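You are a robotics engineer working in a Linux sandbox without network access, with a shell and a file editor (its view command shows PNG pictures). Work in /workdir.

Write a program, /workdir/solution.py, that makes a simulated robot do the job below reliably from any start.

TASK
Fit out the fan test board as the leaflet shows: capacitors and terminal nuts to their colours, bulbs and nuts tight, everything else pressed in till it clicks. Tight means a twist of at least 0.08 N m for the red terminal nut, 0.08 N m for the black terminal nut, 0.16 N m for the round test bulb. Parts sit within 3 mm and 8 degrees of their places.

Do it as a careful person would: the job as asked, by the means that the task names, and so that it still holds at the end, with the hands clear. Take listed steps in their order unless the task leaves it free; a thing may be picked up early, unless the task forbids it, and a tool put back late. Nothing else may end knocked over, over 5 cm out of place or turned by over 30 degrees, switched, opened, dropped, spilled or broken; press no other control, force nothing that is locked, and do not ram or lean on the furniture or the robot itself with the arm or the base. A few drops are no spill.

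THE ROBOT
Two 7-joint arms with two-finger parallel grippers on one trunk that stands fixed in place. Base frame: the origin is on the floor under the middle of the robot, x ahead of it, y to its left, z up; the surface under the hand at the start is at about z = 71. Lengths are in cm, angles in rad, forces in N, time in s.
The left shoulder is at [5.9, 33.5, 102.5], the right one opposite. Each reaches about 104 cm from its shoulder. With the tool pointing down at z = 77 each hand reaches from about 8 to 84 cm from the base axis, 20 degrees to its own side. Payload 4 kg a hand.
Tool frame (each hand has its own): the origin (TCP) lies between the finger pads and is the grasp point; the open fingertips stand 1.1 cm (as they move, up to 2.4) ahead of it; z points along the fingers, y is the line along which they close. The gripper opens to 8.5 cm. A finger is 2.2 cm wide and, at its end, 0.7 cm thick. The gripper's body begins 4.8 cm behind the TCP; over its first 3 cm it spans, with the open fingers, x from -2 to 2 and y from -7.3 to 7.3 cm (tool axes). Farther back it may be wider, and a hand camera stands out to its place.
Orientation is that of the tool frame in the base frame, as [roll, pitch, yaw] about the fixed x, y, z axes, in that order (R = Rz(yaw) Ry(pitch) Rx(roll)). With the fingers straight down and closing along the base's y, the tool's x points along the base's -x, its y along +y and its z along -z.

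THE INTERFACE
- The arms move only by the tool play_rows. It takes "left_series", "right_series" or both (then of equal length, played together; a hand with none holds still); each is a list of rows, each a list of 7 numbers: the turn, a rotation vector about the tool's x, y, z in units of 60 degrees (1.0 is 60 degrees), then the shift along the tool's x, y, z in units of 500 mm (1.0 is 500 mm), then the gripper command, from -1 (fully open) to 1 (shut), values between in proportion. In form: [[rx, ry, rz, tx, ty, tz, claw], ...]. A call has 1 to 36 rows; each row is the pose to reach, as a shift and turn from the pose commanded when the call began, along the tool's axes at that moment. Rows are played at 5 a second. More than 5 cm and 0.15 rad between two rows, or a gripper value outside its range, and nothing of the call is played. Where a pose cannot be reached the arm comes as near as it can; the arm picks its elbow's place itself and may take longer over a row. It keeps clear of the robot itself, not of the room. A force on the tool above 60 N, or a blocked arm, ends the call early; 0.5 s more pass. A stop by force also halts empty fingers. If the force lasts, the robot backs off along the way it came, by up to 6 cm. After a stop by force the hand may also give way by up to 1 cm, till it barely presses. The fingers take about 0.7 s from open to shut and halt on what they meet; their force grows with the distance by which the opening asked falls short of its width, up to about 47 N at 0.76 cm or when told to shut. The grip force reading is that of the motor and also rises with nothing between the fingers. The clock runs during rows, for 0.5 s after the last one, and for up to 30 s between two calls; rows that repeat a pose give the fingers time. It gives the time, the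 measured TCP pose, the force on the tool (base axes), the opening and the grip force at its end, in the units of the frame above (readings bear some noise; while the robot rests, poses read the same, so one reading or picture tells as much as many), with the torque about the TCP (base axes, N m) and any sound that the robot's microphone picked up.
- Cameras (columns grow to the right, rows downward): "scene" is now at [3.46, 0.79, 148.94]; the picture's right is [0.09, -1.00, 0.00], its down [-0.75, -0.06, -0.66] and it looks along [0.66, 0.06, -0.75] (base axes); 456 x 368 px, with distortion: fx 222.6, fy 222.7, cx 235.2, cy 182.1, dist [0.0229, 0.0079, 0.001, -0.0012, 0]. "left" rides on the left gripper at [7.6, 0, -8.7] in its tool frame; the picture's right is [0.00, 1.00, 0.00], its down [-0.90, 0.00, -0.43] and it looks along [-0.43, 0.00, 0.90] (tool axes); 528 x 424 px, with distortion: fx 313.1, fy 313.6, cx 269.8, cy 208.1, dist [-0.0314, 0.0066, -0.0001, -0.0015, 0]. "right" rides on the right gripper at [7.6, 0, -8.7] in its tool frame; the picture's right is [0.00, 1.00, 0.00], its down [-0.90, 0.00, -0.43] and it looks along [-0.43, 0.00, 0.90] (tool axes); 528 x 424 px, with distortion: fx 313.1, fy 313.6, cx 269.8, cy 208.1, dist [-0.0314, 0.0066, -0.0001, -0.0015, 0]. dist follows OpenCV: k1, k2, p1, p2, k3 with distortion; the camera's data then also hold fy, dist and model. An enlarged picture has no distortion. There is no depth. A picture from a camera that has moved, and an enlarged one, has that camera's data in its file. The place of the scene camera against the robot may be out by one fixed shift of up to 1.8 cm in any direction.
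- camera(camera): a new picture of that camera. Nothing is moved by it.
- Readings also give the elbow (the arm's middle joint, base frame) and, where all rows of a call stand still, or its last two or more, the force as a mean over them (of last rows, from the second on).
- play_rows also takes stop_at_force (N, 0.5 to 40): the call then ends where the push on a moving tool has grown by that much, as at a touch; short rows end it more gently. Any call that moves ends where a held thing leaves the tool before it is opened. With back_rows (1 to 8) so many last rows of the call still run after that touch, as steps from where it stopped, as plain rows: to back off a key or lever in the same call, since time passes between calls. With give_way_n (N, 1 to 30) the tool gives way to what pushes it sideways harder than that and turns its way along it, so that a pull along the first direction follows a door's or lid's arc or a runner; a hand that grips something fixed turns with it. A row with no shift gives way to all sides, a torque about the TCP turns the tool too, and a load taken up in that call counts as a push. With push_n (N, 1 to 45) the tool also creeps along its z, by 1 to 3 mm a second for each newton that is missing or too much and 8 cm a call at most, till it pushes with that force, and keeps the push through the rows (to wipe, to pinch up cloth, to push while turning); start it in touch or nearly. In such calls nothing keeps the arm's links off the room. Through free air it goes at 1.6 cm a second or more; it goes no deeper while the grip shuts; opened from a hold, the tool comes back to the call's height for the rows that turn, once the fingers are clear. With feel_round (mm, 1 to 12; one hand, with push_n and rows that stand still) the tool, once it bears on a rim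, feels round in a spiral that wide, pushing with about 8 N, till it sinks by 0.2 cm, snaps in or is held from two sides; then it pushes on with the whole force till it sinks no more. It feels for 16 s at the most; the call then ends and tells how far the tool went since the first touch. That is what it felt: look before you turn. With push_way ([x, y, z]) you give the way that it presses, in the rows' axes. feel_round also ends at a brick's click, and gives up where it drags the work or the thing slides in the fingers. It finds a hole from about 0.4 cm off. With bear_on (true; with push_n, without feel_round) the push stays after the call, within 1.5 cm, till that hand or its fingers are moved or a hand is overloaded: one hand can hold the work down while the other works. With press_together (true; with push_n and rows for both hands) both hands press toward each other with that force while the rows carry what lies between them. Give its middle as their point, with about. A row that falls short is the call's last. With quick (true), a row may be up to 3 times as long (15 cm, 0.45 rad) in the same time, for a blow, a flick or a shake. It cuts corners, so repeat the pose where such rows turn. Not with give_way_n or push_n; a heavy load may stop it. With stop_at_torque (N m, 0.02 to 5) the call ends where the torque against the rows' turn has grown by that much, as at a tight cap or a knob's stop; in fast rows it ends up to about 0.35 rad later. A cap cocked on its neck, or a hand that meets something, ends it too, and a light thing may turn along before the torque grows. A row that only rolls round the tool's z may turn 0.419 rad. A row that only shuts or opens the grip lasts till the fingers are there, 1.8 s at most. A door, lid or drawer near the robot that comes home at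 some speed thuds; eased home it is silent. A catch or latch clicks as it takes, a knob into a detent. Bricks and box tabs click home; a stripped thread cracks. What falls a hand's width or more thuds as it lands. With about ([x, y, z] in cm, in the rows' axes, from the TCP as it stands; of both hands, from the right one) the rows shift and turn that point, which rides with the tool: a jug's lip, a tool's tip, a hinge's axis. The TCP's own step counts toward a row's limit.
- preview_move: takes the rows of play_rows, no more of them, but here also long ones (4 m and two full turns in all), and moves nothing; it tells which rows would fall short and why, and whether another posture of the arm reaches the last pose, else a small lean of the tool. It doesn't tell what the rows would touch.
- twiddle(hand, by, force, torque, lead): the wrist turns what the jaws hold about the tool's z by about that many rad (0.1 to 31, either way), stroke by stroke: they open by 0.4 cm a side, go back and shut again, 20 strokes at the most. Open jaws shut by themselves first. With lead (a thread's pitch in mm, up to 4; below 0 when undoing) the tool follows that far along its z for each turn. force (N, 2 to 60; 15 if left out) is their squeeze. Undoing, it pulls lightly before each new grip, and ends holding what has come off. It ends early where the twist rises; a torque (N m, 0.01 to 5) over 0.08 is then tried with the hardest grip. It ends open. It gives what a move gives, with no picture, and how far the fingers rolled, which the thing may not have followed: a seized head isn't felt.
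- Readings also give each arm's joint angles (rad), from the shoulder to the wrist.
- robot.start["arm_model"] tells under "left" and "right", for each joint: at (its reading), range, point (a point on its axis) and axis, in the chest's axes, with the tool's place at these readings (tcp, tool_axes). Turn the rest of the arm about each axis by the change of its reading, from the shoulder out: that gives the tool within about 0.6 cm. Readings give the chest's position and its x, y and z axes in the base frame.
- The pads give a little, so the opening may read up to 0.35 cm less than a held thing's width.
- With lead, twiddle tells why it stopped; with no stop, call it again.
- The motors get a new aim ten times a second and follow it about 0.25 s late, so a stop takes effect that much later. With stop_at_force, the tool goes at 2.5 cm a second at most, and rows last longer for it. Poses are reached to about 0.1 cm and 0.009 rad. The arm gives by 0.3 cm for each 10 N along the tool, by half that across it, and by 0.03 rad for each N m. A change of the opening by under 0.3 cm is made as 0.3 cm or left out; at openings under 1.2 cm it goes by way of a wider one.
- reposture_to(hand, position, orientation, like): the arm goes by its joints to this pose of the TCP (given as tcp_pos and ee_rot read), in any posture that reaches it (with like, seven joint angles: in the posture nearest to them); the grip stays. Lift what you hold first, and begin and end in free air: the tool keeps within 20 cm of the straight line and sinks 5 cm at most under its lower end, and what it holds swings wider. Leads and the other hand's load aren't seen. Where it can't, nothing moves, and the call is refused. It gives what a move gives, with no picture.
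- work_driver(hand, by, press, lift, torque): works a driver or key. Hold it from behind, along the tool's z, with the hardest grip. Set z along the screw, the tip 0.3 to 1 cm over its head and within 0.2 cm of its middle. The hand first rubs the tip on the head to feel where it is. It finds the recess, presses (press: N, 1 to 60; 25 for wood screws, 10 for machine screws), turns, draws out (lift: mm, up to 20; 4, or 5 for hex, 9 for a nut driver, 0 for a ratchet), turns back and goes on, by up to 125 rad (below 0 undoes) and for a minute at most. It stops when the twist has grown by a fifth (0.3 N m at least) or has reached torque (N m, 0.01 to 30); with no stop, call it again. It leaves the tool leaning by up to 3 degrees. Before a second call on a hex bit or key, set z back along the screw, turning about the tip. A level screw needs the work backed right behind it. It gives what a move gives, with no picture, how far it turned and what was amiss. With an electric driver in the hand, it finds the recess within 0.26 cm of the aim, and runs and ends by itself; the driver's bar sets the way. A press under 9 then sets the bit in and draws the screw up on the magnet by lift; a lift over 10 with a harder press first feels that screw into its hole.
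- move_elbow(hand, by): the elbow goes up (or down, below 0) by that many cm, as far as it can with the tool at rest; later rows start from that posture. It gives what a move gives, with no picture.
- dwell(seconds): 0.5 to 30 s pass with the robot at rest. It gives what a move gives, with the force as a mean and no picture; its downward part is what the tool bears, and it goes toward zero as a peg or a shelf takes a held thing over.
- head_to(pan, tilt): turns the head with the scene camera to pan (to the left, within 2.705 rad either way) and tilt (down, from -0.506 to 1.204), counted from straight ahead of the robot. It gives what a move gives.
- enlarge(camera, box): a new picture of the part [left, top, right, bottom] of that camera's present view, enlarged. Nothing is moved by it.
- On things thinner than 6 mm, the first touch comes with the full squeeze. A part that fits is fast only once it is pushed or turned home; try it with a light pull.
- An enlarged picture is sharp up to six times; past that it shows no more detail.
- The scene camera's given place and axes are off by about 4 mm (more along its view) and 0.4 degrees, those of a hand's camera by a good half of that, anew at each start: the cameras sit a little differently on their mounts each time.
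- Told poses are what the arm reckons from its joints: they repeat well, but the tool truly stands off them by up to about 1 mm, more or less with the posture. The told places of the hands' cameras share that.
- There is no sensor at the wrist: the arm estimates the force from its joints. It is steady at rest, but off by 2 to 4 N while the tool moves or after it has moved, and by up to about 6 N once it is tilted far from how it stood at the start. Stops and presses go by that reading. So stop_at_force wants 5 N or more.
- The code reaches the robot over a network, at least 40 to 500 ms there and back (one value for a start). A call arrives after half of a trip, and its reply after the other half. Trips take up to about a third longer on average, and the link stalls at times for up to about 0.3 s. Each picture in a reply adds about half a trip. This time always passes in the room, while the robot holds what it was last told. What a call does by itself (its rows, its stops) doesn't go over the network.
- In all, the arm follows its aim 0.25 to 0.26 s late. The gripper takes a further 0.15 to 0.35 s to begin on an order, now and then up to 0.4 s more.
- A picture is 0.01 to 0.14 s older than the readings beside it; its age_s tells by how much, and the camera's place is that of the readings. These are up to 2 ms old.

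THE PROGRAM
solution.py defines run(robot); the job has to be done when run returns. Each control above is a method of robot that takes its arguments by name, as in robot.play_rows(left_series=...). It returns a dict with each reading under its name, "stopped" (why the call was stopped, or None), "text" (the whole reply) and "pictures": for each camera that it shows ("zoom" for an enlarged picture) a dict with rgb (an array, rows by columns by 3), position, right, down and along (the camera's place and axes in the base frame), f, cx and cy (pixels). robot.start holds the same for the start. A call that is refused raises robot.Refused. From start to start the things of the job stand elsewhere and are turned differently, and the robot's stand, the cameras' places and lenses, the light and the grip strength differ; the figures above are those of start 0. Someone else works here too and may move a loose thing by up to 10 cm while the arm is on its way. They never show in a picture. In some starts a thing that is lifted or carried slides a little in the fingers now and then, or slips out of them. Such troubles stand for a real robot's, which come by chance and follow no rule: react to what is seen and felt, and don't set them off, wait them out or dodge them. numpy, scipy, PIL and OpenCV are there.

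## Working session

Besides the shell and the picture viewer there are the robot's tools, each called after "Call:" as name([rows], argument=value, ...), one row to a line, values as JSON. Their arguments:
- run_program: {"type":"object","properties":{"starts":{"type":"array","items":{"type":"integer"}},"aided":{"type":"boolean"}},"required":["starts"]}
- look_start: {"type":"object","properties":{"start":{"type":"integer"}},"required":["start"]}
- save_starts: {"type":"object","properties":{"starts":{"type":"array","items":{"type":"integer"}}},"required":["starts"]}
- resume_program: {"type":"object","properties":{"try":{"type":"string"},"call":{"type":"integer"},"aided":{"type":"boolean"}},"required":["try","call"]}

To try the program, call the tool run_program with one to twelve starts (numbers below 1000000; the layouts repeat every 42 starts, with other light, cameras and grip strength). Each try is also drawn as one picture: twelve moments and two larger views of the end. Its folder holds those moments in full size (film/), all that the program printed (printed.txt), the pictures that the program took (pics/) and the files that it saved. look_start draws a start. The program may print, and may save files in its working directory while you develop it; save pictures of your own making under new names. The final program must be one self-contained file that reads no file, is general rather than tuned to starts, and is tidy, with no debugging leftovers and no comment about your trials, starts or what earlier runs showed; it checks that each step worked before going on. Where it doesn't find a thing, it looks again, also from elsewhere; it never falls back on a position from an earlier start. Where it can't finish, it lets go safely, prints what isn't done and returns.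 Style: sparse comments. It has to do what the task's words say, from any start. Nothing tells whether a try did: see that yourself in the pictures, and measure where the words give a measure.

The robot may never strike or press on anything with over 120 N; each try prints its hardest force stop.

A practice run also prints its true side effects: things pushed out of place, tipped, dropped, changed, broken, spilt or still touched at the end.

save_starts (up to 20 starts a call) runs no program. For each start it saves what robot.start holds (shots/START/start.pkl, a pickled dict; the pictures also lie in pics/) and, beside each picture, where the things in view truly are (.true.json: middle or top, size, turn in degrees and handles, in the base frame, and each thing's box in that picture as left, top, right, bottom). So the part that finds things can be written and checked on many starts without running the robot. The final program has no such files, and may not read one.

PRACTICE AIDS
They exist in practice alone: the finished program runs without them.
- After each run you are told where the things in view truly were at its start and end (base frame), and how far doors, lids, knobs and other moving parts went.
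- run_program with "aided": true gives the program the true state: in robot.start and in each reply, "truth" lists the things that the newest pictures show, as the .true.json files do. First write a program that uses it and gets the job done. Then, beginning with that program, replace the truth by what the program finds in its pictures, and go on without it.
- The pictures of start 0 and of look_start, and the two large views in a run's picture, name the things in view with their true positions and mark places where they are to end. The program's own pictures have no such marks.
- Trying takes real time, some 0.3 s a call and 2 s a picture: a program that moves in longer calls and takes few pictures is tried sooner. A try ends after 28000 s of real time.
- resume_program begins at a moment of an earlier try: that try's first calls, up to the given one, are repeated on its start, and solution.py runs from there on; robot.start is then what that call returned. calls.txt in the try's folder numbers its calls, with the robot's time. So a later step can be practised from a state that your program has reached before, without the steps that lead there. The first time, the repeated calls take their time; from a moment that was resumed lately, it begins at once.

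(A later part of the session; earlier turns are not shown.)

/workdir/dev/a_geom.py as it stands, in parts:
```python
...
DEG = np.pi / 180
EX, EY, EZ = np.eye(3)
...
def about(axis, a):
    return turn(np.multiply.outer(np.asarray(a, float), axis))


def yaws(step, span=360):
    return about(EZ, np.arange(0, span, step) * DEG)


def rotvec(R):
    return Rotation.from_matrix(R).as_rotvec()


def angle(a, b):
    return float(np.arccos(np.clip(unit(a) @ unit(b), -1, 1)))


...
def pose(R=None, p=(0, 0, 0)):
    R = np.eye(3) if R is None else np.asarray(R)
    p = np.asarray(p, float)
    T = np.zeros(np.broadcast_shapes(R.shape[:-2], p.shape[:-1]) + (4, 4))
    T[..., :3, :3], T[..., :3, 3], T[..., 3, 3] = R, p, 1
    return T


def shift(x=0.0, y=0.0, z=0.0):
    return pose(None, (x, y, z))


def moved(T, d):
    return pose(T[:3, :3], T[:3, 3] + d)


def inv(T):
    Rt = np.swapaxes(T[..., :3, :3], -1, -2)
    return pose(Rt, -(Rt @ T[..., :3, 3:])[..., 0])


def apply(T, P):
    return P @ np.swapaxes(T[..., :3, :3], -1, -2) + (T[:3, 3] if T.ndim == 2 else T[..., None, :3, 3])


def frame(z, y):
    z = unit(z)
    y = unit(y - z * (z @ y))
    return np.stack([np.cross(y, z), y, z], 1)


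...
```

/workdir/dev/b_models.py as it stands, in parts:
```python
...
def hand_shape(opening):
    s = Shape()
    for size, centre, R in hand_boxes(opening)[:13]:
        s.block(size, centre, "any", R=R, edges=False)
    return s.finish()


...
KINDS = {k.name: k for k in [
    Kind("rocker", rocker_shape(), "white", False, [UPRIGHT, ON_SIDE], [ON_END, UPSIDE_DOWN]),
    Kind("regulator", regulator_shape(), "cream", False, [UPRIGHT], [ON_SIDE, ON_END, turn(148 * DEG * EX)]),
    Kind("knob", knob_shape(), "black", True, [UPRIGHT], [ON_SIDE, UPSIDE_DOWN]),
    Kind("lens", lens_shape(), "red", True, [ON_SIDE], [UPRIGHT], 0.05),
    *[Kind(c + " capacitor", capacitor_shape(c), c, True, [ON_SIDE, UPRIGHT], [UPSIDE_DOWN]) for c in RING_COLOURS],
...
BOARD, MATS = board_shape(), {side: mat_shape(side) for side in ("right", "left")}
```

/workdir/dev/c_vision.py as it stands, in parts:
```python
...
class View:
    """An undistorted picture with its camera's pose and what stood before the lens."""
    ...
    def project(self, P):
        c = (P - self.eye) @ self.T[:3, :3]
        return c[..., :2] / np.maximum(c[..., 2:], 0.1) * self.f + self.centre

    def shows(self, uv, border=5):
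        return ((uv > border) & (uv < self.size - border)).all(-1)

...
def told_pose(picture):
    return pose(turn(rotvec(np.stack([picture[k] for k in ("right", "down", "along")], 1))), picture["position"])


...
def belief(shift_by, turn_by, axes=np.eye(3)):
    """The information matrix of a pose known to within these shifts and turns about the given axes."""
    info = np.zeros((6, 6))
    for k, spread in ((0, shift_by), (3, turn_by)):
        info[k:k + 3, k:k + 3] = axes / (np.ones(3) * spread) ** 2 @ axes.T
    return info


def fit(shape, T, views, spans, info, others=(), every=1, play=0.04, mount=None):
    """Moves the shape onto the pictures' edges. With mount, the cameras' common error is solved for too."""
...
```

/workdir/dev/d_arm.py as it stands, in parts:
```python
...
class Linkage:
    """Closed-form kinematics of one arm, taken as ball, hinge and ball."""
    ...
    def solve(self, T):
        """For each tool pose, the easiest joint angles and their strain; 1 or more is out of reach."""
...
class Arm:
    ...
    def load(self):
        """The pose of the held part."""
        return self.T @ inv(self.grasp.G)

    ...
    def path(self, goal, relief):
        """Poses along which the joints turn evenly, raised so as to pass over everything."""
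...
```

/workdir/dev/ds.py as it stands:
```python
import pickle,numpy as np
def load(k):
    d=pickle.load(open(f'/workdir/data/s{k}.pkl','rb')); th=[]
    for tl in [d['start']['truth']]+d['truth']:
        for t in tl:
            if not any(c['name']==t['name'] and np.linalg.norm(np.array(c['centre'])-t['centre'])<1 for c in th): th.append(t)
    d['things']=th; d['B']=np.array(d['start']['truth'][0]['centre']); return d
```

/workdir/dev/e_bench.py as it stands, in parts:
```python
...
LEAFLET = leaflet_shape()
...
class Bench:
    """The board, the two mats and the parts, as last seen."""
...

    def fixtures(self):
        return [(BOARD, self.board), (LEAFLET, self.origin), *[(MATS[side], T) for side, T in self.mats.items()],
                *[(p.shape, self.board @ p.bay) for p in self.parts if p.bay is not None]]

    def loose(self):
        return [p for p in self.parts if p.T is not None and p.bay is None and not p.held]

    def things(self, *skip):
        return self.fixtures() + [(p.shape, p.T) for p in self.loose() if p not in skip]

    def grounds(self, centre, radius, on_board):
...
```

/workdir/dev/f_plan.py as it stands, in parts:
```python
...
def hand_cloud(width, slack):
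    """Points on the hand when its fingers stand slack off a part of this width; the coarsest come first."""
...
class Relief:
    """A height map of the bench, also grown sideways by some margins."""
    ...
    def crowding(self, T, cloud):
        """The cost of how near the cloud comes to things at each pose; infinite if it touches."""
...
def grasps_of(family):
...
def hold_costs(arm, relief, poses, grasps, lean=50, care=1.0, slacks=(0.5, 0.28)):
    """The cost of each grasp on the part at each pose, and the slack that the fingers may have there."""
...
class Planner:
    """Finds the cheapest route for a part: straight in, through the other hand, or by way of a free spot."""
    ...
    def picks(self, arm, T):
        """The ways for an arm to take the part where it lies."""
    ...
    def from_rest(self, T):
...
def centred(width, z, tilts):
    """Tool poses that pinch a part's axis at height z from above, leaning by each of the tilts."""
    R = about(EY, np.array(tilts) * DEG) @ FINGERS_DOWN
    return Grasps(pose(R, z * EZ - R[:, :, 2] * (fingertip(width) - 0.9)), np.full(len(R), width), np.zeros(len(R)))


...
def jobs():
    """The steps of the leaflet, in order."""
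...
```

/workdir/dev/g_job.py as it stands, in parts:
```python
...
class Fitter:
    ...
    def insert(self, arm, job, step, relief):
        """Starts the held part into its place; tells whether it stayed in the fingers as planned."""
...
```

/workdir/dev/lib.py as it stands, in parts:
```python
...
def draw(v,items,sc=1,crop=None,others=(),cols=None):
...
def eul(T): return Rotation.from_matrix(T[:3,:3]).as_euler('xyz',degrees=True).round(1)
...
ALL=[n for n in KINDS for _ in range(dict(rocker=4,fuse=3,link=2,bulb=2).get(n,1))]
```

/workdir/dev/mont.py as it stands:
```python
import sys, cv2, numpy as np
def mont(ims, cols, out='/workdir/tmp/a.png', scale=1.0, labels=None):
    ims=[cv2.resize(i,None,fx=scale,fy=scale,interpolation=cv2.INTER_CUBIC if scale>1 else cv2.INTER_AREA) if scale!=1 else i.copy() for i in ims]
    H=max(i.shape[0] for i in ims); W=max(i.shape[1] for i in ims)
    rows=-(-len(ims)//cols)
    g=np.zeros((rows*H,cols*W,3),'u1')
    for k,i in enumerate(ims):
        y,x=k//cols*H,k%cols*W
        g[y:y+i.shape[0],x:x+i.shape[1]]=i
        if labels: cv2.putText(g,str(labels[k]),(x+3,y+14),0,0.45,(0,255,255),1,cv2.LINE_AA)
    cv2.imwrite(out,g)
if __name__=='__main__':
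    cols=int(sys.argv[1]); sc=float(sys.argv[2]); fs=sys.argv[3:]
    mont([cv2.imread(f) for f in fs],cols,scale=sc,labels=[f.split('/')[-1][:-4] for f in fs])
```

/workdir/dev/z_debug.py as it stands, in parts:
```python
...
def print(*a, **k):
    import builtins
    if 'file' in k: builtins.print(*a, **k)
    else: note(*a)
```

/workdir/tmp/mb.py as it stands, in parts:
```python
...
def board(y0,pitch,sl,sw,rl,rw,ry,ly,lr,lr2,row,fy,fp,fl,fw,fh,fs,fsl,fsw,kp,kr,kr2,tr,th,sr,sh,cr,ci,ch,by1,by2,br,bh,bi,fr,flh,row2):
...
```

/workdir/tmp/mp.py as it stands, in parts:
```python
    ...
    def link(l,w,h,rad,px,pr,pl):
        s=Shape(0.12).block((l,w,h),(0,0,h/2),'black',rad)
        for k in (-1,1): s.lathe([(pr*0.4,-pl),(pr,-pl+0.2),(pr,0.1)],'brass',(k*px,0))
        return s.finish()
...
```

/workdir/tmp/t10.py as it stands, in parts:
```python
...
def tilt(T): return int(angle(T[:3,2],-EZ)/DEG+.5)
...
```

Call:
run_program(starts=[14,9], aided=true)

```text
start 14: the program ran to its end; ended at 176 s after 115 calls; force stops 0; side effects: none; picture: runs/017_start14/film.png
truly, at the start (base frame, cm): fan test board middle [60.5, -1.0, 74.7], turned -90.0 degrees; white rocker module middle [57.4, -34.5, 72.9], turned 92.0 degrees; white rocker module middle [43.8, -31.4, 72.9], turned 163.0 degrees; white rocker module middle [61.0, -28.1, 72.9], turned 82.0 degrees; white rocker module middle [45.6, -42.8, 72.9], turned -120.0 degrees; cream regulator module middle [47.7, -25.4, 73.7], turned -2.0 degrees; black regulator knob middle [50.1, -33.0, 72.7], turned 161.0 degrees; red neon lens middle [55.3, -21.6, 72.6], turned 177.0 degrees; white test capacitor middle [67.3, -29.5, 73.0], turned -36.0 degrees; yellow test capacitor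 middle [70.5, -34.9, 72.2], turned -47.0 degrees; blue test capacitor middle [63.3, -23.5, 73.0], turned 163.0 degrees; green test capacitor middle [70.5, -21.6, 72.2], turned -38.0 degrees; porcelain fuse carrier middle [54.7, 37.5, 73.7], turned -90.0 degrees; porcelain fuse carrier middle [52.3, 32.1, 73.0], turned 45.0 degrees; porcelain fuse carrier middle [43.6, 16.1, 72.6], turned -90.0 degrees; black shorting link middle [46.2, 39.0, 73.6], turned -90.0 degrees
truly, at the end (base frame, cm): fan test board middle [60.5, -1.0, 74.7], turned -90.0 degrees; white rocker module middle [57.4, -34.5, 72.9], turned 92.0 degrees; white rocker module middle [43.8, -31.4, 72.9], turned 163.0 degrees; white rocker module middle [61.0, -28.1, 72.9], turned 82.0 degrees; white rocker module middle [45.6, -42.8, 72.9], turned -120.0 degrees; cream regulator module middle [47.7, -25.4, 73.7], turned -2.0 degrees; black regulator knob middle [50.1, -33.0, 72.7], turned 161.0 degrees; white test capacitor middle [67.3, -29.5, 73.0], turned -36.0 degrees; yellow test capacitor middle [70.5, -34.9, 72.2], turned -47.0 degrees; blue test capacitor middle [63.3, -23.5, 73.0], turned 163.0 degrees; green test capacitor middle [70.5, -21.6, 72.2], turned -38.0 degrees; porcelain fuse carrier middle [54.7, 37.5, 73.7], turned -90.0 degrees; porcelain fuse carrier middle [52.3, 32.1, 73.0], turned 45.0 degrees; porcelain fuse carrier middle [43.6, 16.1, 72.6], turned -90.0 degrees; black shorting link middle [46.2, 39.0, 73.6], turned -90.0 degrees; black shorting link middle [42.7, 33.1, 72.5], turned 97.0 degrees

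start 9: the program ran to its end; ended at 159 s after 115 calls; force stops 0; side effects: none; picture: runs/017_start9/film.png
truly, at the start (base frame, cm): fan test board middle [65.5, -1.0, 74.7], turned -90.0 degrees; white rocker module middle [47.9, -10.5, 72.1], turned -115.0 degrees; white rocker module middle [61.3, -32.7, 72.9], turned -72.0 degrees; white rocker module middle [46.5, -17.2, 72.6], turned 90.0 degrees; white rocker module middle [51.2, -44.9, 72.7], turned -90.0 degrees; cream regulator module middle [49.8, -24.8, 73.7], turned -57.0 degrees; black regulator knob middle [57.7, -27.8, 72.7], turned -133.0 degrees; red neon lens middle [60.3, -39.5, 72.6], turned -77.0 degrees; white test capacitor middle [75.7, -32.3, 72.2], turned -179.0 degrees; yellow test capacitor middle [69.4, -29.7, 73.0], turned 101.0 degrees; blue test capacitor middle [68.6, -25.2, 73.0], turned -160.0 degrees; green test capacitor middle [76.9, -26.8, 72.2], turned -44.0 degrees; porcelain fuse carrier middle [59.7, 37.5, 73.7], turned -90.0 degrees; porcelain fuse carrier middle [59.7, 29.5, 73.7], turned -90.0 degrees; porcelain fuse carrier middle [51.7, 21.6, 72.8], turned 133.0 degrees; black shorting link middle [46.3, 32.7, 72.5], turned 170.0 degrees
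truly, at the end (base frame, cm): fan test board middle [65.5, -1.0, 74.7], turned -90.0 degrees; white rocker module middle [47.9, -10.5, 72.1], turned -115.0 degrees; white rocker module middle [61.3, -32.7, 72.9], turned -72.0 degrees; white rocker module middle [46.5, -17.2, 72.6], turned 90.0 degrees; white rocker module middle [51.2, -44.9, 72.7], turned -90.0 degrees; cream regulator module middle [49.8, -24.8, 73.7], turned -57.0 degrees; black regulator knob middle [57.7, -27.8, 72.7], turned -133.0 degrees; white test capacitor middle [75.7, -32.3, 72.2], turned -179.0 degrees; yellow test capacitor middle [69.4, -29.7, 73.0], turned 101.0 degrees; blue test capacitor middle [68.6, -25.2, 73.0], turned -160.0 degrees; green test capacitor middle [76.9, -26.8, 72.2], turned -44.0 degrees; porcelain fuse carrier middle [59.7, 37.5, 73.7], turned -90.0 degrees; porcelain fuse carrier middle [59.7, 29.5, 73.7], turned -90.0 degrees; porcelain fuse carrier middle [51.7, 21.6, 72.8], turned 133.0 degrees; black shorting link middle [46.3, 32.7, 72.5], turned 170.0 degrees; black shorting link middle [57.2, 34.4, 72.5], turned 87.0 degrees
```

```bash
cd /workdir && tail -5 runs/017_start14/log.txt | cut -c1-900; cat > tmp/t11.py <<'EOF'
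exec(open('/workdir/dev/lib.py').read())
np.set_printoptions(precision=3)
NOM=pose(about(EY,-25.5*DEG)@about(EZ,90*DEG),(7.55,0,-8.63))
for k in (14,9):
    D=pickle.load(open(f'runs/017_start{k}/exp.pkl','rb')); B=shift(*D['start']['truth'][0]['centre'][:2],75.5); print(D['start']['truth'][0]['centre'])
    for side in ('left','right'):
        O=[o for o in D['out'] if o['side']==side]
        M=np.array([inv(o['B'])@told_pose(o['p2']) for o in O])
        print(k,side,'mount',M[:,:3,3].mean(0),M[:,:3,3].std(0),Rotation.from_matrix(M[:,:3,:3]).as_euler('xyz',degrees=True).mean(0),Rotation.from_matrix(M[:,:3,:3]).as_euler('xyz',degrees=True).std(0))
        print('  A-B',np.std([(o['A']-o['B'])[:3,3] for o in O],0),'B-goal',np.std([(o['goal']-o['B'])[:3,3] for o in O],0),'p1-p2',np.std([o['p1']['position']-o['p2']['position'] for o in O],0))
        d=np.array([(o['B']@NOM-told_pose(o['p2']))[:3,3] for o in O]); print('  base-frame diff',d.mean(0),d.std(0)); print(d[:6].round(2).tolist())
        for name,f in (('told',lambda o:told_pose(o['p2'])),('tcp',lambda o:o['B']@NOM),('goal',lambda o:o['goal']@NOM)):
            vs=[View(o['p2'],f(o),blinds=[(hand_shape(8.5),o['B'])]) for o in O]; T0=vs[0].T
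            T=fit(BOARD,B,vs,(.5,.4,.3,.2,.15,.1,.1),belief((1,1,.05),(.002,.002,.1)),mount=belief(.2,.004),every=2)
            E=inv(T0)@vs[0].T; R=[]
            for v in vs:
                U=fit(BOARD,T,[v],(.3,.2,.15,.1,.07),belief((1,1,.001),(.0002,.0002,.1)),play=.001); c=v.eye+v.T[:3,2]*15; R.append((U@inv(T)@[*c,1])[:2]-c[:2])
            print('   ',name,'board',(T-B)[:3,3],'E',E[:3,3],rotvec(E[:3,:3])/DEG,'resid',np.std(R,0))
EOF
python3 tmp/t11.py
```

```text
    0.0 board 0.26 [61.98 -1.24 75.51]
  175.5 ['stopped', 'text', 'taken', 'truth', 'pictures'] taken
[60.5, -1.0, 74.7]
14 left mount [ 7.505  0.05  -8.637] [0.078 0.06  0.027] [-25.547   0.054  89.985] [0.084 0.063 0.036]
  A-B [0.016 0.033 0.022] B-goal [0.033 0.039 0.055] p1-p2 [0.007 0.02  0.019]
  base-frame diff [0.11  0.041 0.017] [0.012 0.023 0.018]
[[0.08, 0.05, 0.02], [0.1, 0.07, 0.02], [0.12, 0.05, 0.03], [0.1, 0.05, -0.0], [0.12, 0.03, 0.05], [0.11, 0.03, 0.02]]
    told board [-0.124 -0.05  -0.012] E [ 0.001 -0.408 -0.269] [ 0.008 -0.237 -0.112] resid [0.009 0.012]
    tcp board [ 0.028 -0.003  0.035] E [-0.007 -0.421 -0.305] [-0.015 -0.179 -0.148] resid [0.008 0.015]
    goal board [ 0.025 -0.01   0.014] E [-0.007 -0.418 -0.289] [-0.019 -0.153 -0.164] resid [0.04  0.052]
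14 right mount [ 7.542  0.01  -8.661] [0.034 0.022 0.017] [-25.55    0.016  89.994] [0.055 0.086 0.038]
  A-B [0.013 0.021 0.026] B-goal [0.045 0.052 0.044] p1-p2 [0.01  0.007 0.009]
  base-frame diff [ 0.036  0.006 -0.022] [0.022 0.024 0.014]
[[0.07, 0.01, -0.06], [0.03, -0.01, -0.03], [0.07, 0.01, -0.01], [0.03, 0.01, -0.03], [0.0, 0.04, -0.01], [0.01, -0.02, -0.02]]
    told board [-0.064 -0.051 -0.004] E [-0.407  0.121 -0.113] [-0.125  0.16  -0.161] resid [0.015 0.011]
    tcp board [ 0.004 -0.036  0.033] E [-0.399  0.122 -0.175] [-0.135  0.153 -0.193] resid [0.013 0.02 ]
    goal board [ 0.015 -0.033 -0.034] E [-0.376  0.112 -0.102] [-0.132  0.134 -0.004] resid [0.045 0.057]
[65.5, -1.0, 74.7]
9 left mount [ 7.477 -0.058 -8.634] [0.067 0.091 0.021] [-25.461   0.032  89.959] [0.055 0.059 0.044]
  A-B [0.014 0.018 0.023] B-goal [0.042 0.033 0.063] p1-p2 [0.01  0.007 0.018]
  base-frame diff [ 0.075 -0.121  0.028] [0.014 0.019 0.018]
[[0.08, -0.15, 0.01], [0.08, -0.13, 0.05], [0.06, -0.14, 0.02], [0.08, -0.11, 0.03], [0.06, -0.12, 0.01], [0.1, -0.14, 0.07]]
    told board [-0.065  0.049  0.007] E [ 0.193 -0.196  0.432] [0.103 0.105 0.116] resid [0.013 0.012]
    tcp board [ 0.008 -0.035  0.046] E [ 0.181 -0.19   0.415] [0.11  0.105 0.122] resid [0.012 0.009]
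    goal board [ 0.007 -0.043  0.031] E [ 0.195 -0.166  0.43 ] [0.187 0.134 0.181] resid [0.053 0.041]
9 right mount [ 7.559 -0.03  -8.641] [0.036 0.029 0.019] [-25.508   0.044  89.952] [0.05  0.078 0.046]
  A-B [0.012 0.026 0.025] B-goal [0.027 0.045 0.042] p1-p2 [0.015 0.019 0.022]
  base-frame diff [ 0.013 -0.047 -0.009] [0.018 0.024 0.017]
[[0.01, -0.06, 0.02], [0.02, -0.03, -0.01], [0.06, -0.04, -0.02], [0.02, -0.07, -0.03], [0.01, -0.04, -0.0], [0.01, -0.09, 0.01]]
    told board [-0.022 -0.101  0.005] E [-0.173  0.17  -0.047] [-0.097 -0.025 -0.006] resid [0.019 0.02 ]
    tcp board [-0.004 -0.118  0.053] E [-0.175  0.184 -0.104] [-0.07  -0.002 -0.018] resid [0.025 0.024]
    goal board [-0.005 -0.109  0.07 ] E [-0.181  0.2   -0.115] [-0.041  0.01   0.069] resid [0.055 0.052]
```

```bash
cd /workdir && for s in 8 11 2; do echo "== $s"; cat runs/015_start$s/log.txt | sed 's/np.float64//g' | cut -c1-140 | grep -A400 '=====' | grep -v '   board\|aim\|!' | awk '/=====/{p=($0~/capacitor/)} p' ; done | head -120
```

```text
== 8
   81.4 ===== 7 white capacitor at (7.2, -0.4) on the board cpu 35 real 142
   81.4  > pick right 4.3 hand w 2.4 (array([ 64.6, -29.4,  74. ]), 'tilt', 13) 0.5
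  107.2   recognise white capacitor [(0.63), (0.22)] [0.19 0.02]
  114.8   recognise white capacitor [(0.58), (0.12)] [0.09 0.  ]
  114.8   in hand 0.58 [-0.04  0.07  0.04] [ 0.01 -0.03  0.03]
  114.8  > hand over left 3.6 hand w 2.4  0.5
  119.2   recognise white capacitor [(0.69), (0.17)] [0.02 0.  ]
  119.2   in hand 0.69 [-0.01  0.    0.02] [-0.02  0.05 -0.08]
  127.9   taker sees 0.59 [-0.18 -0.   -0.13]
  140.9   recognise white capacitor [(0.68), (0.07)] [0.38 0.03]
  140.9   in hand 0.68 [ 0.33  0.18 -0.04] [-0.04  1.66 -0.01]
  140.9  > insert left 0.8 insert w 2.4 (array([62.2, -6.3, 80.5]), 'tilt', 13) 0.5
  146.7   recognise white capacitor [(0.58), (0.05)] [0.07 0.  ]
  146.7   in hand 0.58 [ 0.04  0.01 -0.06] [-0.02 -0.18 -0.01]
  149.1   recognise white capacitor [(0.56), (0.05)] [0.02 0.  ]
  149.1   in hand 0.56 [ 0.01  0.   -0.01] [-0.04 -0.03 -0.01]
  153.8   TOUCH white capacitor -0.76 of 1.4 [ 0.   -0.28]
  155.9   PUSHED white capacitor [ 0.09 -0.32  0.02] True
  160.9 ===== 8 yellow capacitor at (7.2, -4.7) on the board cpu 36 real 215
  160.9  > pick right 5.1 hand w 2.4 (array([ 69.3, -30.1,  73.9]), 'tilt', 12) 0.5
  170.1   recognise yellow capacitor [(0.75), (0.3)] [0.29 0.03]
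  177.5   recognise yellow capacitor [(0.62), (0.14)] [0.09 0.01]
  177.5   in hand 0.62 [-0.05  0.07 -0.01] [ 0.07 -0.29  0.27]
  177.5  > hand over left 3.4 hand w 2.4  0.5
  182.0   recognise yellow capacitor [(0.61), (0.16)] [0. 0.]
  182.0   in hand 0.61 [ 0. -0.  0.] [0.01 0.08 0.05]
  189.6   taker sees 0.68 [-0.16  0.03 -0.1 ]
  193.6 SETBACK the left hand missed the yellow capacitor
  193.6  > hand over left 3.4 hand w 2.4  0.5
  199.8   recognise yellow capacitor [(0.64), (0.18)] [0.01 0.  ]
  199.8   in hand 0.64 [-0.   -0.01  0.  ] [-0.01 -0.07 -0.05]
  207.5   taker sees 0.67 [-0.21  0.06 -0.13]
  220.5   recognise yellow capacitor [(0.65), (0.05)] [0.21 0.11]
  220.5   in hand 0.65 [-0.11  0.17  0.06] [-0.16 -6.32 -0.06]
  220.5  > insert left 1.0 insert w 2.4 (array([ 62.6, -10.1,  80.7]), 'tilt', 21) 0.5
  224.0   recognise yellow capacitor [(0.58), (0.02)] [0.03 0.  ]
  224.0   in hand 0.58 [ 0.02  0.02 -0.02] [-0.23  0.05 -0.09]
  225.6   recognise yellow capacitor [(0.59), (0.02)] [0.03 0.  ]
  225.6   in hand 0.59 [ 0.01  0.   -0.02] [-0.15 -0.04 -0.06]
  229.8   TOUCH yellow capacitor -0.27 of 1.4 [-0.11 -0.17]
  230.9   recognise yellow capacitor [(0.59), (0.02)] [0.01 0.  ]
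  230.9   in hand 0.59 [ 0.01  0.   -0.01] [-0.07 -0.01 -0.03]
  235.2   TOUCH yellow capacitor -0.27 of 1.4 [-0.11 -0.2 ]
  245.2   FELT -0.83 [-0.48  0.33]
  247.4   PUSHED yellow capacitor [-0.41  0.16  0.09] False
  251.8 SETBACK no finger reaches the yellow capacitor
  251.8 SETBACK no finger reaches the yellow capacitor
  251.8 SETBACK no finger reaches the yellow capacitor
  251.8 ===== 9 blue capacitor at (7.2, -9.0) on the board cpu 39 real 315
  251.8  > pick right 3.6 hand w 2.4 (array([ 58.6, -35. ,  74.5]), 'tilt', 15) 0.5
  260.5   recognise blue capacitor [(0.58), (0.62)] [0.14 0.02]
  268.1   recognise blue capacitor [(0.42), (0.47)] [0.09 0.03]
  268.1   in hand 0.42 [0.04 0.06 0.04] [-0.04 -1.55  0.13]
  268.1  > hand over left 3.1 hand w 2.4  0.5
  272.6   recognise blue capacitor [(0.49), (0.6)] [0.02 0.  ]
  272.6   in hand 0.6 [-0.1   0.   -0.02] [ -0.53 177.97  -0.18]
  272.6  > hand over left 5.5 hand2 w 2.4  0.5
  276.2   recognise blue capacitor [(0.59), (0.47)] [0.01 0.01]
  276.2   in hand 0.59 [-0.01 -0.    0.01] [-0.02 -0.34  0.06]
  286.4   taker sees 0.13 [-0.18 -0.05 -0.09]
  299.2   recognise blue capacitor [(0.23), (0.53)] [0.3  0.01]
  299.2   in hand 0.53 [ 0.14  0.18 -0.02] [156.96  -0.04 -86.68]
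  299.2  > insert left 1.6 insert w 2.4 (array([ 62.6, -14.4,  80.1]), 'tilt', 28) 0.5
  304.2   recognise blue capacitor [(0.52), (0.21)] [0.03 0.01]
  304.2   in hand 0.52 [-0.01  0.02  0.02] [-0.27  0.14  0.14]
  307.5 SETBACK the blue capacitor does not go in
  307.5  > insert left 1.6 insert w 2.4 (array([ 62.7, -14.2,  80.1]), 'tilt', 28) 0.5
  309.1   recognise blue capacitor [(0.56), (0.23)] [0.01 0.  ]
  309.1   in hand 0.56 [ 0.   -0.01 -0.01] [-0.1  -0.13  0.05]
  310.9   recognise blue capacitor [(0.48), (0.15)] [0.03 0.  ]
  310.9   in hand 0.48 [ 0.01  0.   -0.02] [-0.09 -0.14  0.05]
  316.0   TOUCH blue capacitor -0.75 of 1.4 [ 0.14 -0.33]
  318.1   PUSHED blue capacitor [ 0.15 -0.37  0.06] True
  323.0 ===== 10 green capacitor at (7.2, -13.3) on the board cpu 41 real 397
  323.0  > pick right 7.7 hand w 4.6 (array([ 68.4, -36.7,  73.7]), 'tilt', 4) 0.5
  335.1   recognise green capacitor [(0.67), (0.68)] [0.24 0.02]
  343.6   recognise green capacitor [(0.55), (0.58)] [0.1  0.01]
  343.6   in hand 0.55 [-0.07  0.06  0.04] [ 0.44 -0.02 -0.51]
  343.6  > insert right inf insert w 4.6 (array([ 60.9, -18.9,  77.9]), 'tilt', 90) 0.5
  343.6 SETBACK there is no way on with the green capacitor
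  343.6  > insert right inf insert w 4.6 (array([ 60.9, -18.9,  77.9]), 'tilt', 90) 0.5
  343.6 SETBACK there is no way on with the green capacitor
  343.6  > insert right inf insert w 4.6 (array([ 60.9, -18.9,  77.9]), 'tilt', 90) 0.5
  343.6 SETBACK there is no way on with the green capacitor
  343.6  > insert right inf insert w 4.6 (array([ 60.9, -18.9,  77.9]), 'tilt', 90) 0.5
  343.6 SETBACK there is no way on with the green capacitor
  348.9   recognise green capacitor [(0.58), (0.58)] [0.04 0.01]
  348.9   in hand 0.58 [-0.01  0.04  0.01] [ 0.46  0.02 -0.57]
  362.8 END cpu 45 real 434
== 11
== 2
```

```bash
cd /workdir && cd runs/015_start8/dbg && python3 ../../../dev/mont.py 4 0.68 0260.5*pick.jpg 0268.1*.jpg 0272.6*.jpg 0286.4*.jpg 0299.2*.jpg 0335.1*.jpg 0229*.jpg 0230.9*.jpg 2>&1 || python3 ../../../dev/mont.py 4 0.68 0260.5*pick.jpg 0268.1*.jpg 0272.6*.jpg 0286.4*.jpg 0299.2*.jpg 0335.1*.jpg 0230.9*.jpg
```

```text
[ WARN:0@0.014] global loadsave.cpp:275 findDecoder imread_('0229*.jpg'): can't open/read file: check file path/integrity
Traceback (most recent call last):
  File "/workdir/runs/015_start8/dbg/../../../dev/mont.py", line 14, in <module>
    mont([cv2.imread(f) for f in fs],cols,scale=sc,labels=[f.split('/')[-1][:-4] for f in fs])
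    ~~~~^^^^^^^^^^^^^^^^^^^^^^^^^^^^^^^^^^^^^^^^^^^^^^^^^^^^^^^^^^^^^^^^^^^^^^^^^^^^^^^^^^^^^^
  File "/workdir/runs/015_start8/dbg/../../../dev/mont.py", line 3, in mont
    ims=[cv2.resize(i,None,fx=scale,fy=scale,interpolation=cv2.INTER_CUBIC if scale>1 else cv2.INTER_AREA) if scale!=1 else i.copy() for i in ims]
         ~~~~~~~~~~^^^^^^^^^^^^^^^^^^^^^^^^^^^^^^^^^^^^^^^^^^^^^^^^^^^^^^^^^^^^^^^^^^^^^^^^^^^^^^^^^^^^^^^
cv2.error: OpenCV(4.12.0) /io/opencv/modules/imgproc/src/resize.cpp:4208: error: (-215:Assertion failed) !ssize.empty() in function 'resize'
```

View /workdir/tmp/a.png

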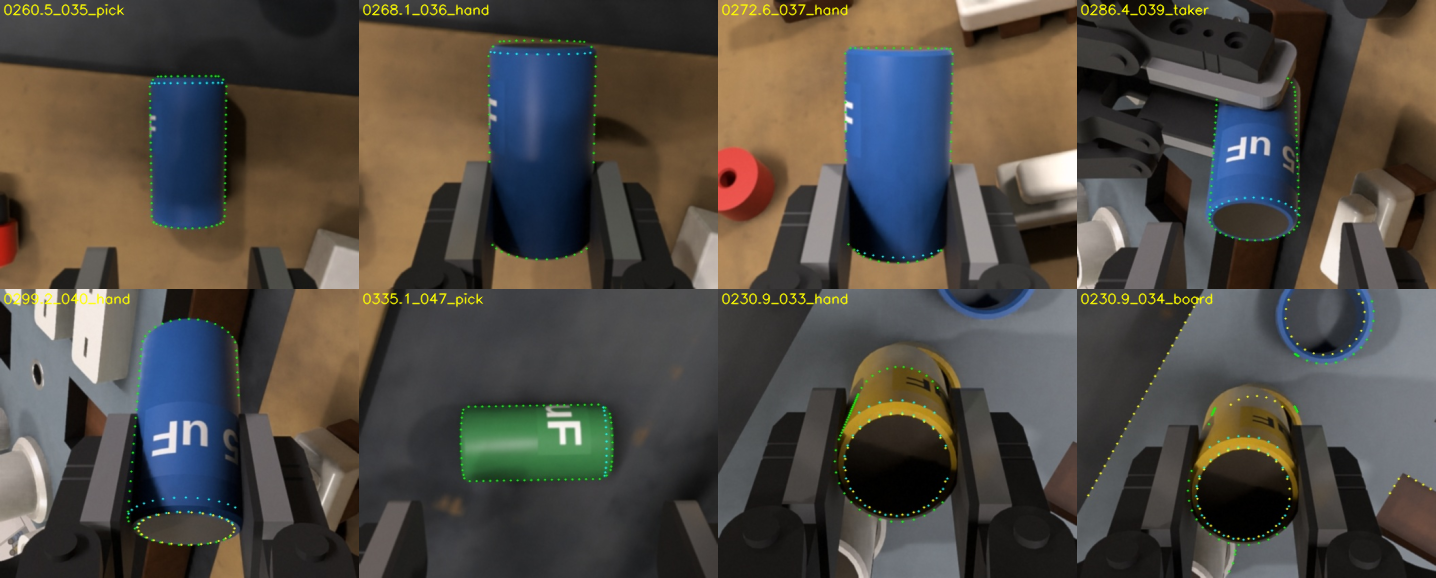

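```bash
cd /workdir
cat > tmp/t11.py <<'EOF'
exec(open('/workdir/dev/lib.py').read())
np.set_printoptions(precision=2)
NOM=pose(about(EY,-25.5*DEG)@about(EZ,90*DEG),(7.55,0,-8.63))
for k in (14,9):
    D=pickle.load(open(f'runs/017_start{k}/exp.pkl','rb')); B=shift(*D['start']['truth'][0]['centre'][:2],75.5); S=load(k)
    for side in ('left','right'):
        O=[o for o in D['out'] if o['side']==side]; far=[(w['pics'][0],w['T']) for w in S['views'] if w['side']==side]
        yaw=np.array([np.arctan2(o['A'][1,0],o['A'][0,0]) for o in O]); near=[(o['p2'],o['A']) for o in O]
        def cal(L):
            vs=[View(p,T@NOM,blinds=[(hand_shape(8.5),T)]) for p,T in L]; T0=vs[0].T
            T=fit(BOARD,moved(B,(.2,-.2,0)),vs,(.5,.4,.3,.2,.15,.1,.1),belief((1,1,.02),(.001,.001,.1)),mount=belief(.3,.004),every=2)
            return NOM@inv(T0)@vs[0].T,T
        M0,T0=cal(near+far); pt=apply(inv(M0),np.array([0,0,2.]))
        pick=lambda *a:[near[np.abs(yaw/DEG-y).argmin()] for y in a]
        print(k,side,np.sort(yaw/DEG).round())
        for name,L in (('near',near),('far',far),('far+0',far+pick(0)),('far+2',far+pick(90,-90)),('far+3',far+pick(0,100,-100)),('3',pick(0,100,-100))):
            M,T=cal(L); print('   ',name,'at tcp',apply(M,pt)-[0,0,2],'rot',rotvec(M[:3,:3]@M0[:3,:3].T)/DEG,'board',(T-T0)[:3,3])
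EOF
python3 tmp/t11.py
```

```text
14 left [-127.  -96.  -85.  -78.  -62.   -7.   -4.   -4.    1.    5.   11.   24.   26.   90.]
    near at tcp [0.01 0.01 0.01] rot [ 0.02  0.04 -0.11] board [ 0.01 -0.02 -0.01]
    far at tcp [-0.05  0.01  0.01] rot [ 0.03  0.02 -0.01] board [-0.03  0.02 -0.  ]
    far+0 at tcp [-0.02  0.03 -0.  ] rot [ 0.07 -0.03 -0.01] board [-0.02  0.02 -0.  ]
    far+2 at tcp [-0.01  0.02  0.01] rot [-0.    0.    0.03] board [-0.01 -0.    0.  ]
    far+3 at tcp [0.01 0.02 0.01] rot [ 0.03 -0.02  0.  ] board [-0.    0.02  0.01]
    3 at tcp [0.03 0.02 0.02] rot [-0.06  0.06 -0.15] board [ 0.02  0.   -0.  ]
14 right [-79. -66. -59. -34. -33.  -6.   4.   6.   8.  12.  52.  62. 101. 130.]
    near at tcp [0.   0.01 0.01] rot [0.03 0.03 0.  ] board [ 0.01  0.01 -0.01]
    far at tcp [-0.06 -0.04  0.06] rot [-0.11  0.02  0.01] board [-0.02 -0.04 -0.01]
    far+0 at tcp [-0.05 -0.01  0.02] rot [-0.07  0.02  0.02] board [-0.03 -0.03 -0.01]
    far+2 at tcp [-0.01 -0.01  0.03] rot [-0.05 -0.04  0.03] board [-0.01 -0.03 -0.01]
    far+3 at tcp [-0.02 -0.    0.02] rot [-0.03 -0.02  0.04] board [-0.   -0.02 -0.01]
    3 at tcp [-0.03  0.01  0.02] rot [0.05 0.03 0.27] board [ 0.02 -0.   -0.03]
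9 left [-127.  -96.  -85.  -78.  -62.   -7.   -4.   -4.    1.    4.   11.   25.   25.   90.]
    near at tcp [0.01 0.   0.01] rot [ 0.    0.03 -0.11] board [ 0.01 -0.01 -0.01]
    far at tcp [-0.    0.07 -0.03] rot [ 0.15 -0.05  0.04] board [-0.02  0.01 -0.01]
    far+0 at tcp [-0.01  0.03 -0.03] rot [ 0.08 -0.04  0.04] board [-0.03  0.   -0.01]
    far+2 at tcp [-0.    0.04  0.01] rot [ 0.06 -0.01  0.04] board [-0.01  0.   -0.  ]
    far+3 at tcp [-0.01  0.02 -0.01] rot [0.04 0.02 0.06] board [-0.02 -0.   -0.  ]
    3 at tcp [ 0.  0. -0.] rot [-0.01  0.1  -0.09] board [-0.   -0.03 -0.01]
9 right [-59. -33.  -5.   2.   4.   6.   8.  12.  45.  52.  55.  62. 101. 130.]
    near at tcp [ 0.01 -0.    0.03] rot [ 0.05  0.06 -0.05] board [ 0.    0.02 -0.03]
    far at tcp [-0.05 -0.01  0.02] rot [-0.08  0.01  0.09] board [ 0.01 -0.04 -0.01]
    far+0 at tcp [0.01 0.01 0.02] rot [-0.04 -0.08  0.02] board [-0.   -0.04 -0.01]
    far+2 at tcp [-0.02 -0.02  0.04] rot [-0.05 -0.01  0.06] board [ 0.03 -0.02 -0.01]
    far+3 at tcp [ 0.01 -0.01  0.04] rot [-0.03 -0.04  0.01] board [ 0.01 -0.02 -0.01]
    3 at tcp [ 0.02 -0.01  0.09] rot [ 0.06  0.08 -0.07] board [-0.   -0.01 -0.03]
```

```bash
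cd /workdir && cat > dev/off.py <<'EOF'
"""offline Fitter from a state file: F=fitter(start,'runs/.../stateNN.pkl')"""
import os; os.environ['PARTS']='a_geom b_models c_vision d_arm e_bench f_plan g_job'
exec(open('/workdir/dev/lib.py').read())
def note(*a): print(*a)
class FakeRobot:
    Refused=KeyError
    def __init__(s,k): s.start=pickle.load(open(f'/workdir/shots/{k%42}/start.pkl','rb'))
def fitter(k,path):
    f=Fitter(FakeRobot(k)); d,b=pickle.load(open(path,'rb')),f.bench
    b.board,b.origin,b.mats=d['board'],d['origin'],d['mats']
    for p,v in zip(b.parts,d['parts']): p.T,p.bay,p.last_seen,p.setbacks=v
    for j,(k,done) in zip(f.jobs,d['jobs']): j.part,j.done=None if k is None else b.parts[k],done
    return f
SH={k.name:k.shape for k in KINDS.values()}; SH.update(board=BOARD,leaflet=LEAFLET,**MATS)
def saved(path):
    d=pickle.load(open(path,'rb')); v=View.__new__(View); v.f,v.centre,v.T=d['f'],d['centre'],d['T']; v.rgb=np.float32(cv2.imdecode(d['png'],1)); v.size=np.array(v.rgb.shape[1::-1])
    v.blinds=[(SH[s] if isinstance(s,str) else hand_shape(s),T) for s,T in d['blinds']]
    return v,d['items'],[(SH[s],T) for s,T in d['others']]
EOF
cat > tmp/t12.py <<'EOF'
exec(open('/workdir/dev/off.py').read())
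f=fitter(19,'runs/015_start19/dbg/state17.pkl'); job=f.jobs[16]; b=f.bench
g=centred(2.44,1.45,[0]); print(g.G[0]); 
rel=Relief(b,job.part); T=b.board@job.seat
print(hold_costs(f.arms[0],rel,T@pose(yaws(30)),g,47,1.,(.5,))[0].T)
job.part.bay=None; job.part.T=None; rel=Relief(b)
print(hold_costs(f.arms[0],rel,T@pose(yaws(30)),g,47,1.,(.5,))[0].T)
print(hold_costs(f.arms[1],rel,T@pose(yaws(30)),g,47,1.,(.5,))[0].T)
EOF
python3 tmp/t12.py
```

```text
[[ 1.    0.    0.    0.  ]
 [ 0.   -1.    0.    0.  ]
 [ 0.    0.   -1.    2.93]
 [ 0.    0.    0.    1.  ]]
[[inf inf inf inf inf inf inf inf inf inf inf inf]]
[[0.   0.   0.   0.   0.88 0.02 0.   0.   0.   0.   0.   0.  ]]
[[0.   0.   0.   0.   0.   0.   0.   0.03 0.32 0.   0.   0.  ]]
```

```bash
cd /workdir && python3 - <<'EOF'
import re
p='dev/e_bench.py'; s=open(p).read()
s=s.replace('''    def fixtures(self):
        return [(BOARD, self.board), (LEAFLET, self.origin), *[(MATS[side], T) for side, T in self.mats.items()],
                *[(p.shape, self.board @ p.bay) for p in self.parts if p.bay is not None]]

''','')
s=s.replace('''        return self.fixtures() + [(p.shape, p.T) for p in self.loose() if p not in skip]
''','''        return [(BOARD, self.board), (LEAFLET, self.origin), *[(MATS[side], T) for side, T in self.mats.items()],
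                *[(p.shape, self.board @ p.bay) for p in self.parts if p.bay is not None and p not in skip],
                *[(p.shape, p.T) for p in self.loose() if p not in skip]]
''')
open(p,'w').write(s)
EOF
cat > tmp/t13.py <<'EOF'
exec(open('/workdir/dev/lib.py').read())
ims=[];lab=[]
class A:
    def __init__(s,D,side): s.side=side; s.link=Linkage(D['start']['arm_model'][side],np.array(D['start']['chest position']))
for k,name in ((1,'link'),(3,'green capacitor'),(5,'white capacitor'),(7,'fuse'),(15,'bulb'),(16,'fuse'),(17,'lens')):
    D=load(k); d=pickle.load(open(f'/workdir/data/b{k}.pkl','rb')); b=Bench(ALL); b.board=b.origin=d['board']; b.mats=d['mats']; arms=[A(D,'left'),A(D,'right')]
    for p,T in zip(b.parts,d['T']): p.T=T
    for job in jobs():
        c=[p for p in b.loose() if p.kind is job.kind]
        if not c: continue
        if job.kind.name==name:
            R=[(Planner(arms,b,p,job),p) for p in c]; R=[(pl.from_rest(p.T),pl,p) for pl,p in R]; R.sort(key=lambda r:r[0].cost); s,pl,p=R[0]
            if not s.action:
                print(k,name,p.centre,eul(p.T),[len(pl.picks(a,p.T)[0]) for a in arms])
                vs=[View(w['pics'][0]) for w in D['views']]; vs=[v for v in vs if v.shows(v.project(p.centre),30)]; v=min(vs,key=lambda v:angle(v.eye-p.centre,EZ))
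                ims.append(draw(v,[(q.shape,q.T) for q in b.loose()],340,(p.centre,7))); lab.append(f'{k} {name}'); break
        else: p=c[0]
        p.bay=job.seat
mont(ims,4,labels=lab)
EOF
python3 tmp/t13.py
```

```text
1 link [59.99 43.9  72.46] [ 95.    0.8 161.8] [0, 0]
3 green capacitor [ 81.57 -19.44  72.06] [87.1 -0.2  0.2] [0, 0]
5 white capacitor [ 81.68 -12.48  72.19] [ 88.6   0.1 142.9] [0, 0]
7 fuse [44.07 28.53 72.8 ] [101.3   0.2  30. ] [0, 0]
15 bulb [90.57 -5.9  72.92] [  74.9   -0.1 -176.9] [0, 0]
16 fuse [54.84 37.36 72.69] [92.3  0.2 77.3] [0, 0]
17 lens [ 59.68 -43.86  72.49] [88.1 -0.1 12.8] [0, 0]
```

View /workdir/tmp/a.png

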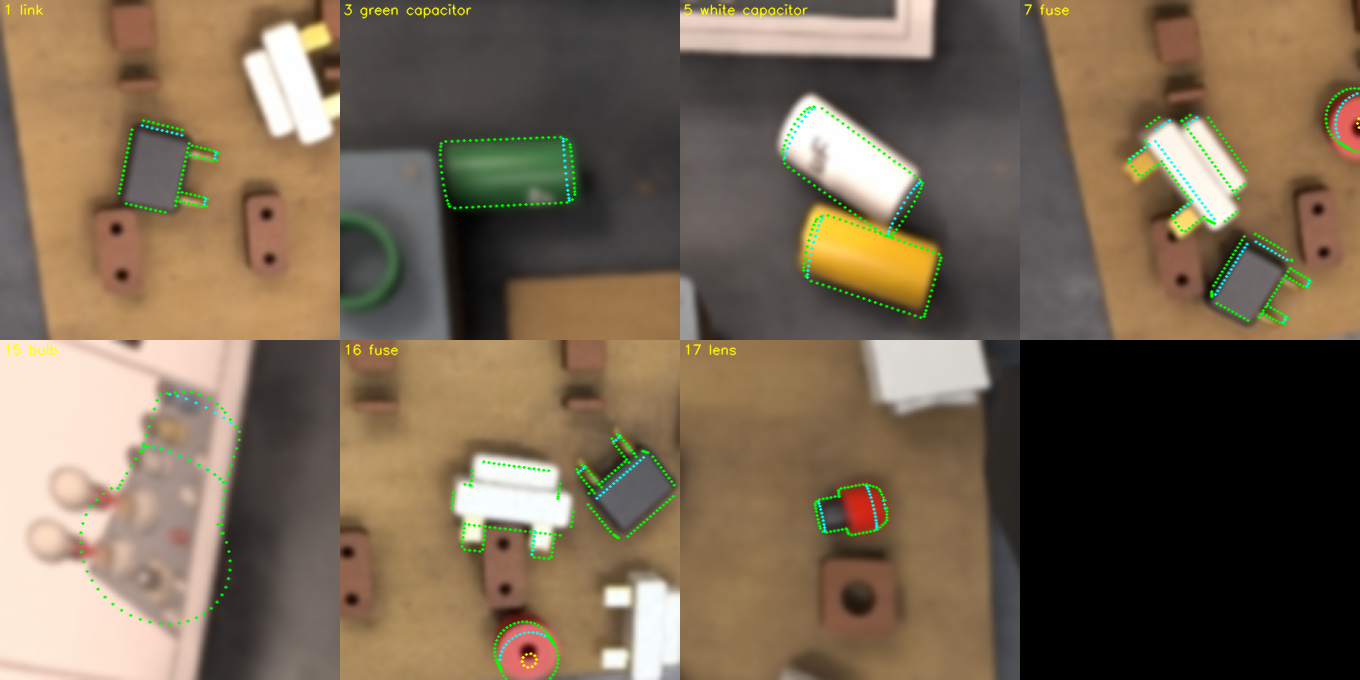

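```bash
cd /workdir && cat > tmp/t14.py <<'EOF'
exec(open('/workdir/dev/lib.py').read())
class A:
    def __init__(s,D,side): s.side=side; s.link=Linkage(D['start']['arm_model'][side],np.array(D['start']['chest position']))
for k,name in ((3,'green capacitor'),(5,'white capacitor'),(5,'yellow capacitor')):
    D=load(k); d=pickle.load(open(f'/workdir/data/b{k}.pkl','rb')); b=Bench(ALL); b.board=b.origin=d['board']; b.mats=d['mats']; arms=[A(D,'left'),A(D,'right')]
    for p,T in zip(b.parts,d['T']): p.T=T
    for job,p in zip(jobs(),b.parts):
        if job.kind.name==name: break
        p.bay=job.seat
    print(k,name,b.board[:3,3],p.centre)
    T=pose(frame(p.T[:3,2],np.cross(EZ,p.T[:3,2])),p.T[:3,3]); G=grasps_of('capacitor'); U=(T@p.kind.twins)[:,None]@G.G
    ok=(np.abs(U[...,2,1])<.55)&(U[...,2,2]<-.4); W=np.broadcast_to(G.width,ok.shape)[ok]; U=U[ok]; st=arms[1].link.solve(U)[1]; tilt=np.arccos(-U[:,2,2])/DEG
    th=b.things(p)
    for lim in (.85,1,1.2):
        use=st<lim; print(' strain<',lim,use.sum(),'min tilt',tilt[use].min().round(),end=' ')
        for nm,drop in (('all',[]),('noleaf',[LEAFLET]),('noboard',[BOARD]),('noparts',[q.shape for q in b.parts])):
            b.things=lambda *a:[t for t in th if not any(t[0] is x for x in drop)]; rel=Relief(b)
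            print(nm,[int(np.isfinite(rel.crowding(U[use&(W==w)],hand_cloud(w,.28))).sum()) for w in (2.4,4.6)],end=' ')
        print()
EOF
python3 tmp/t14.py; python3 - <<'EOF'
import sys; sys.path.insert(0,'/workdir/dev')
import cv2,glob
from mont import mont
fs=[glob.glob(f'/workdir/shots/{k}/pics/*scene.png')[0] for k in (3,5)]
mont([cv2.imread(f)[60:260,90:400] for f in fs],2,scale=2.3)
EOF
```

```text
3 green capacitor [70.43 -1.   75.56] [ 81.57 -19.44  72.06]
 strain< 0.85 1704 min tilt 15.0 all [0, 0] noleaf [0, 0] noboard [0, 52] noparts [0, 0] 
 strain< 1 1736 min tilt 15.0 all [0, 0] noleaf [0, 0] noboard [0, 52] noparts [0, 0] 
 strain< 1.2 1738 min tilt 15.0 all [0, 0] noleaf [0, 0] noboard [0, 52] noparts [0, 0] 
5 white capacitor [65.49  8.87 75.51] [ 81.68 -12.48  72.19]
 strain< 0.85 1793 min tilt 16.0 all [0, 0] noleaf [0, 0] noboard [0, 4] noparts [101, 0] 
 strain< 1 1894 min tilt 15.0 all [0, 0] noleaf [0, 0] noboard [0, 4] noparts [109, 0] 
 strain< 1.2 2063 min tilt 15.0 all [2, 0] noleaf [2, 0] noboard [2, 4] noparts [114, 16] 
5 yellow capacitor [65.49  8.87 75.51] [ 78.16 -12.94  72.24]
 strain< 0.85 1940 min tilt 15.0 all [110, 172] noleaf [110, 172] noboard [110, 204] noparts [142, 172] 
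 strain< 1 2030 min tilt 15.0 all [110, 172] noleaf [110, 172] noboard [110, 204] noparts [142, 172] 
 strain< 1.2 2116 min tilt 15.0 all [110, 172] noleaf [110, 172] noboard [110, 204] noparts [142, 172] 
```

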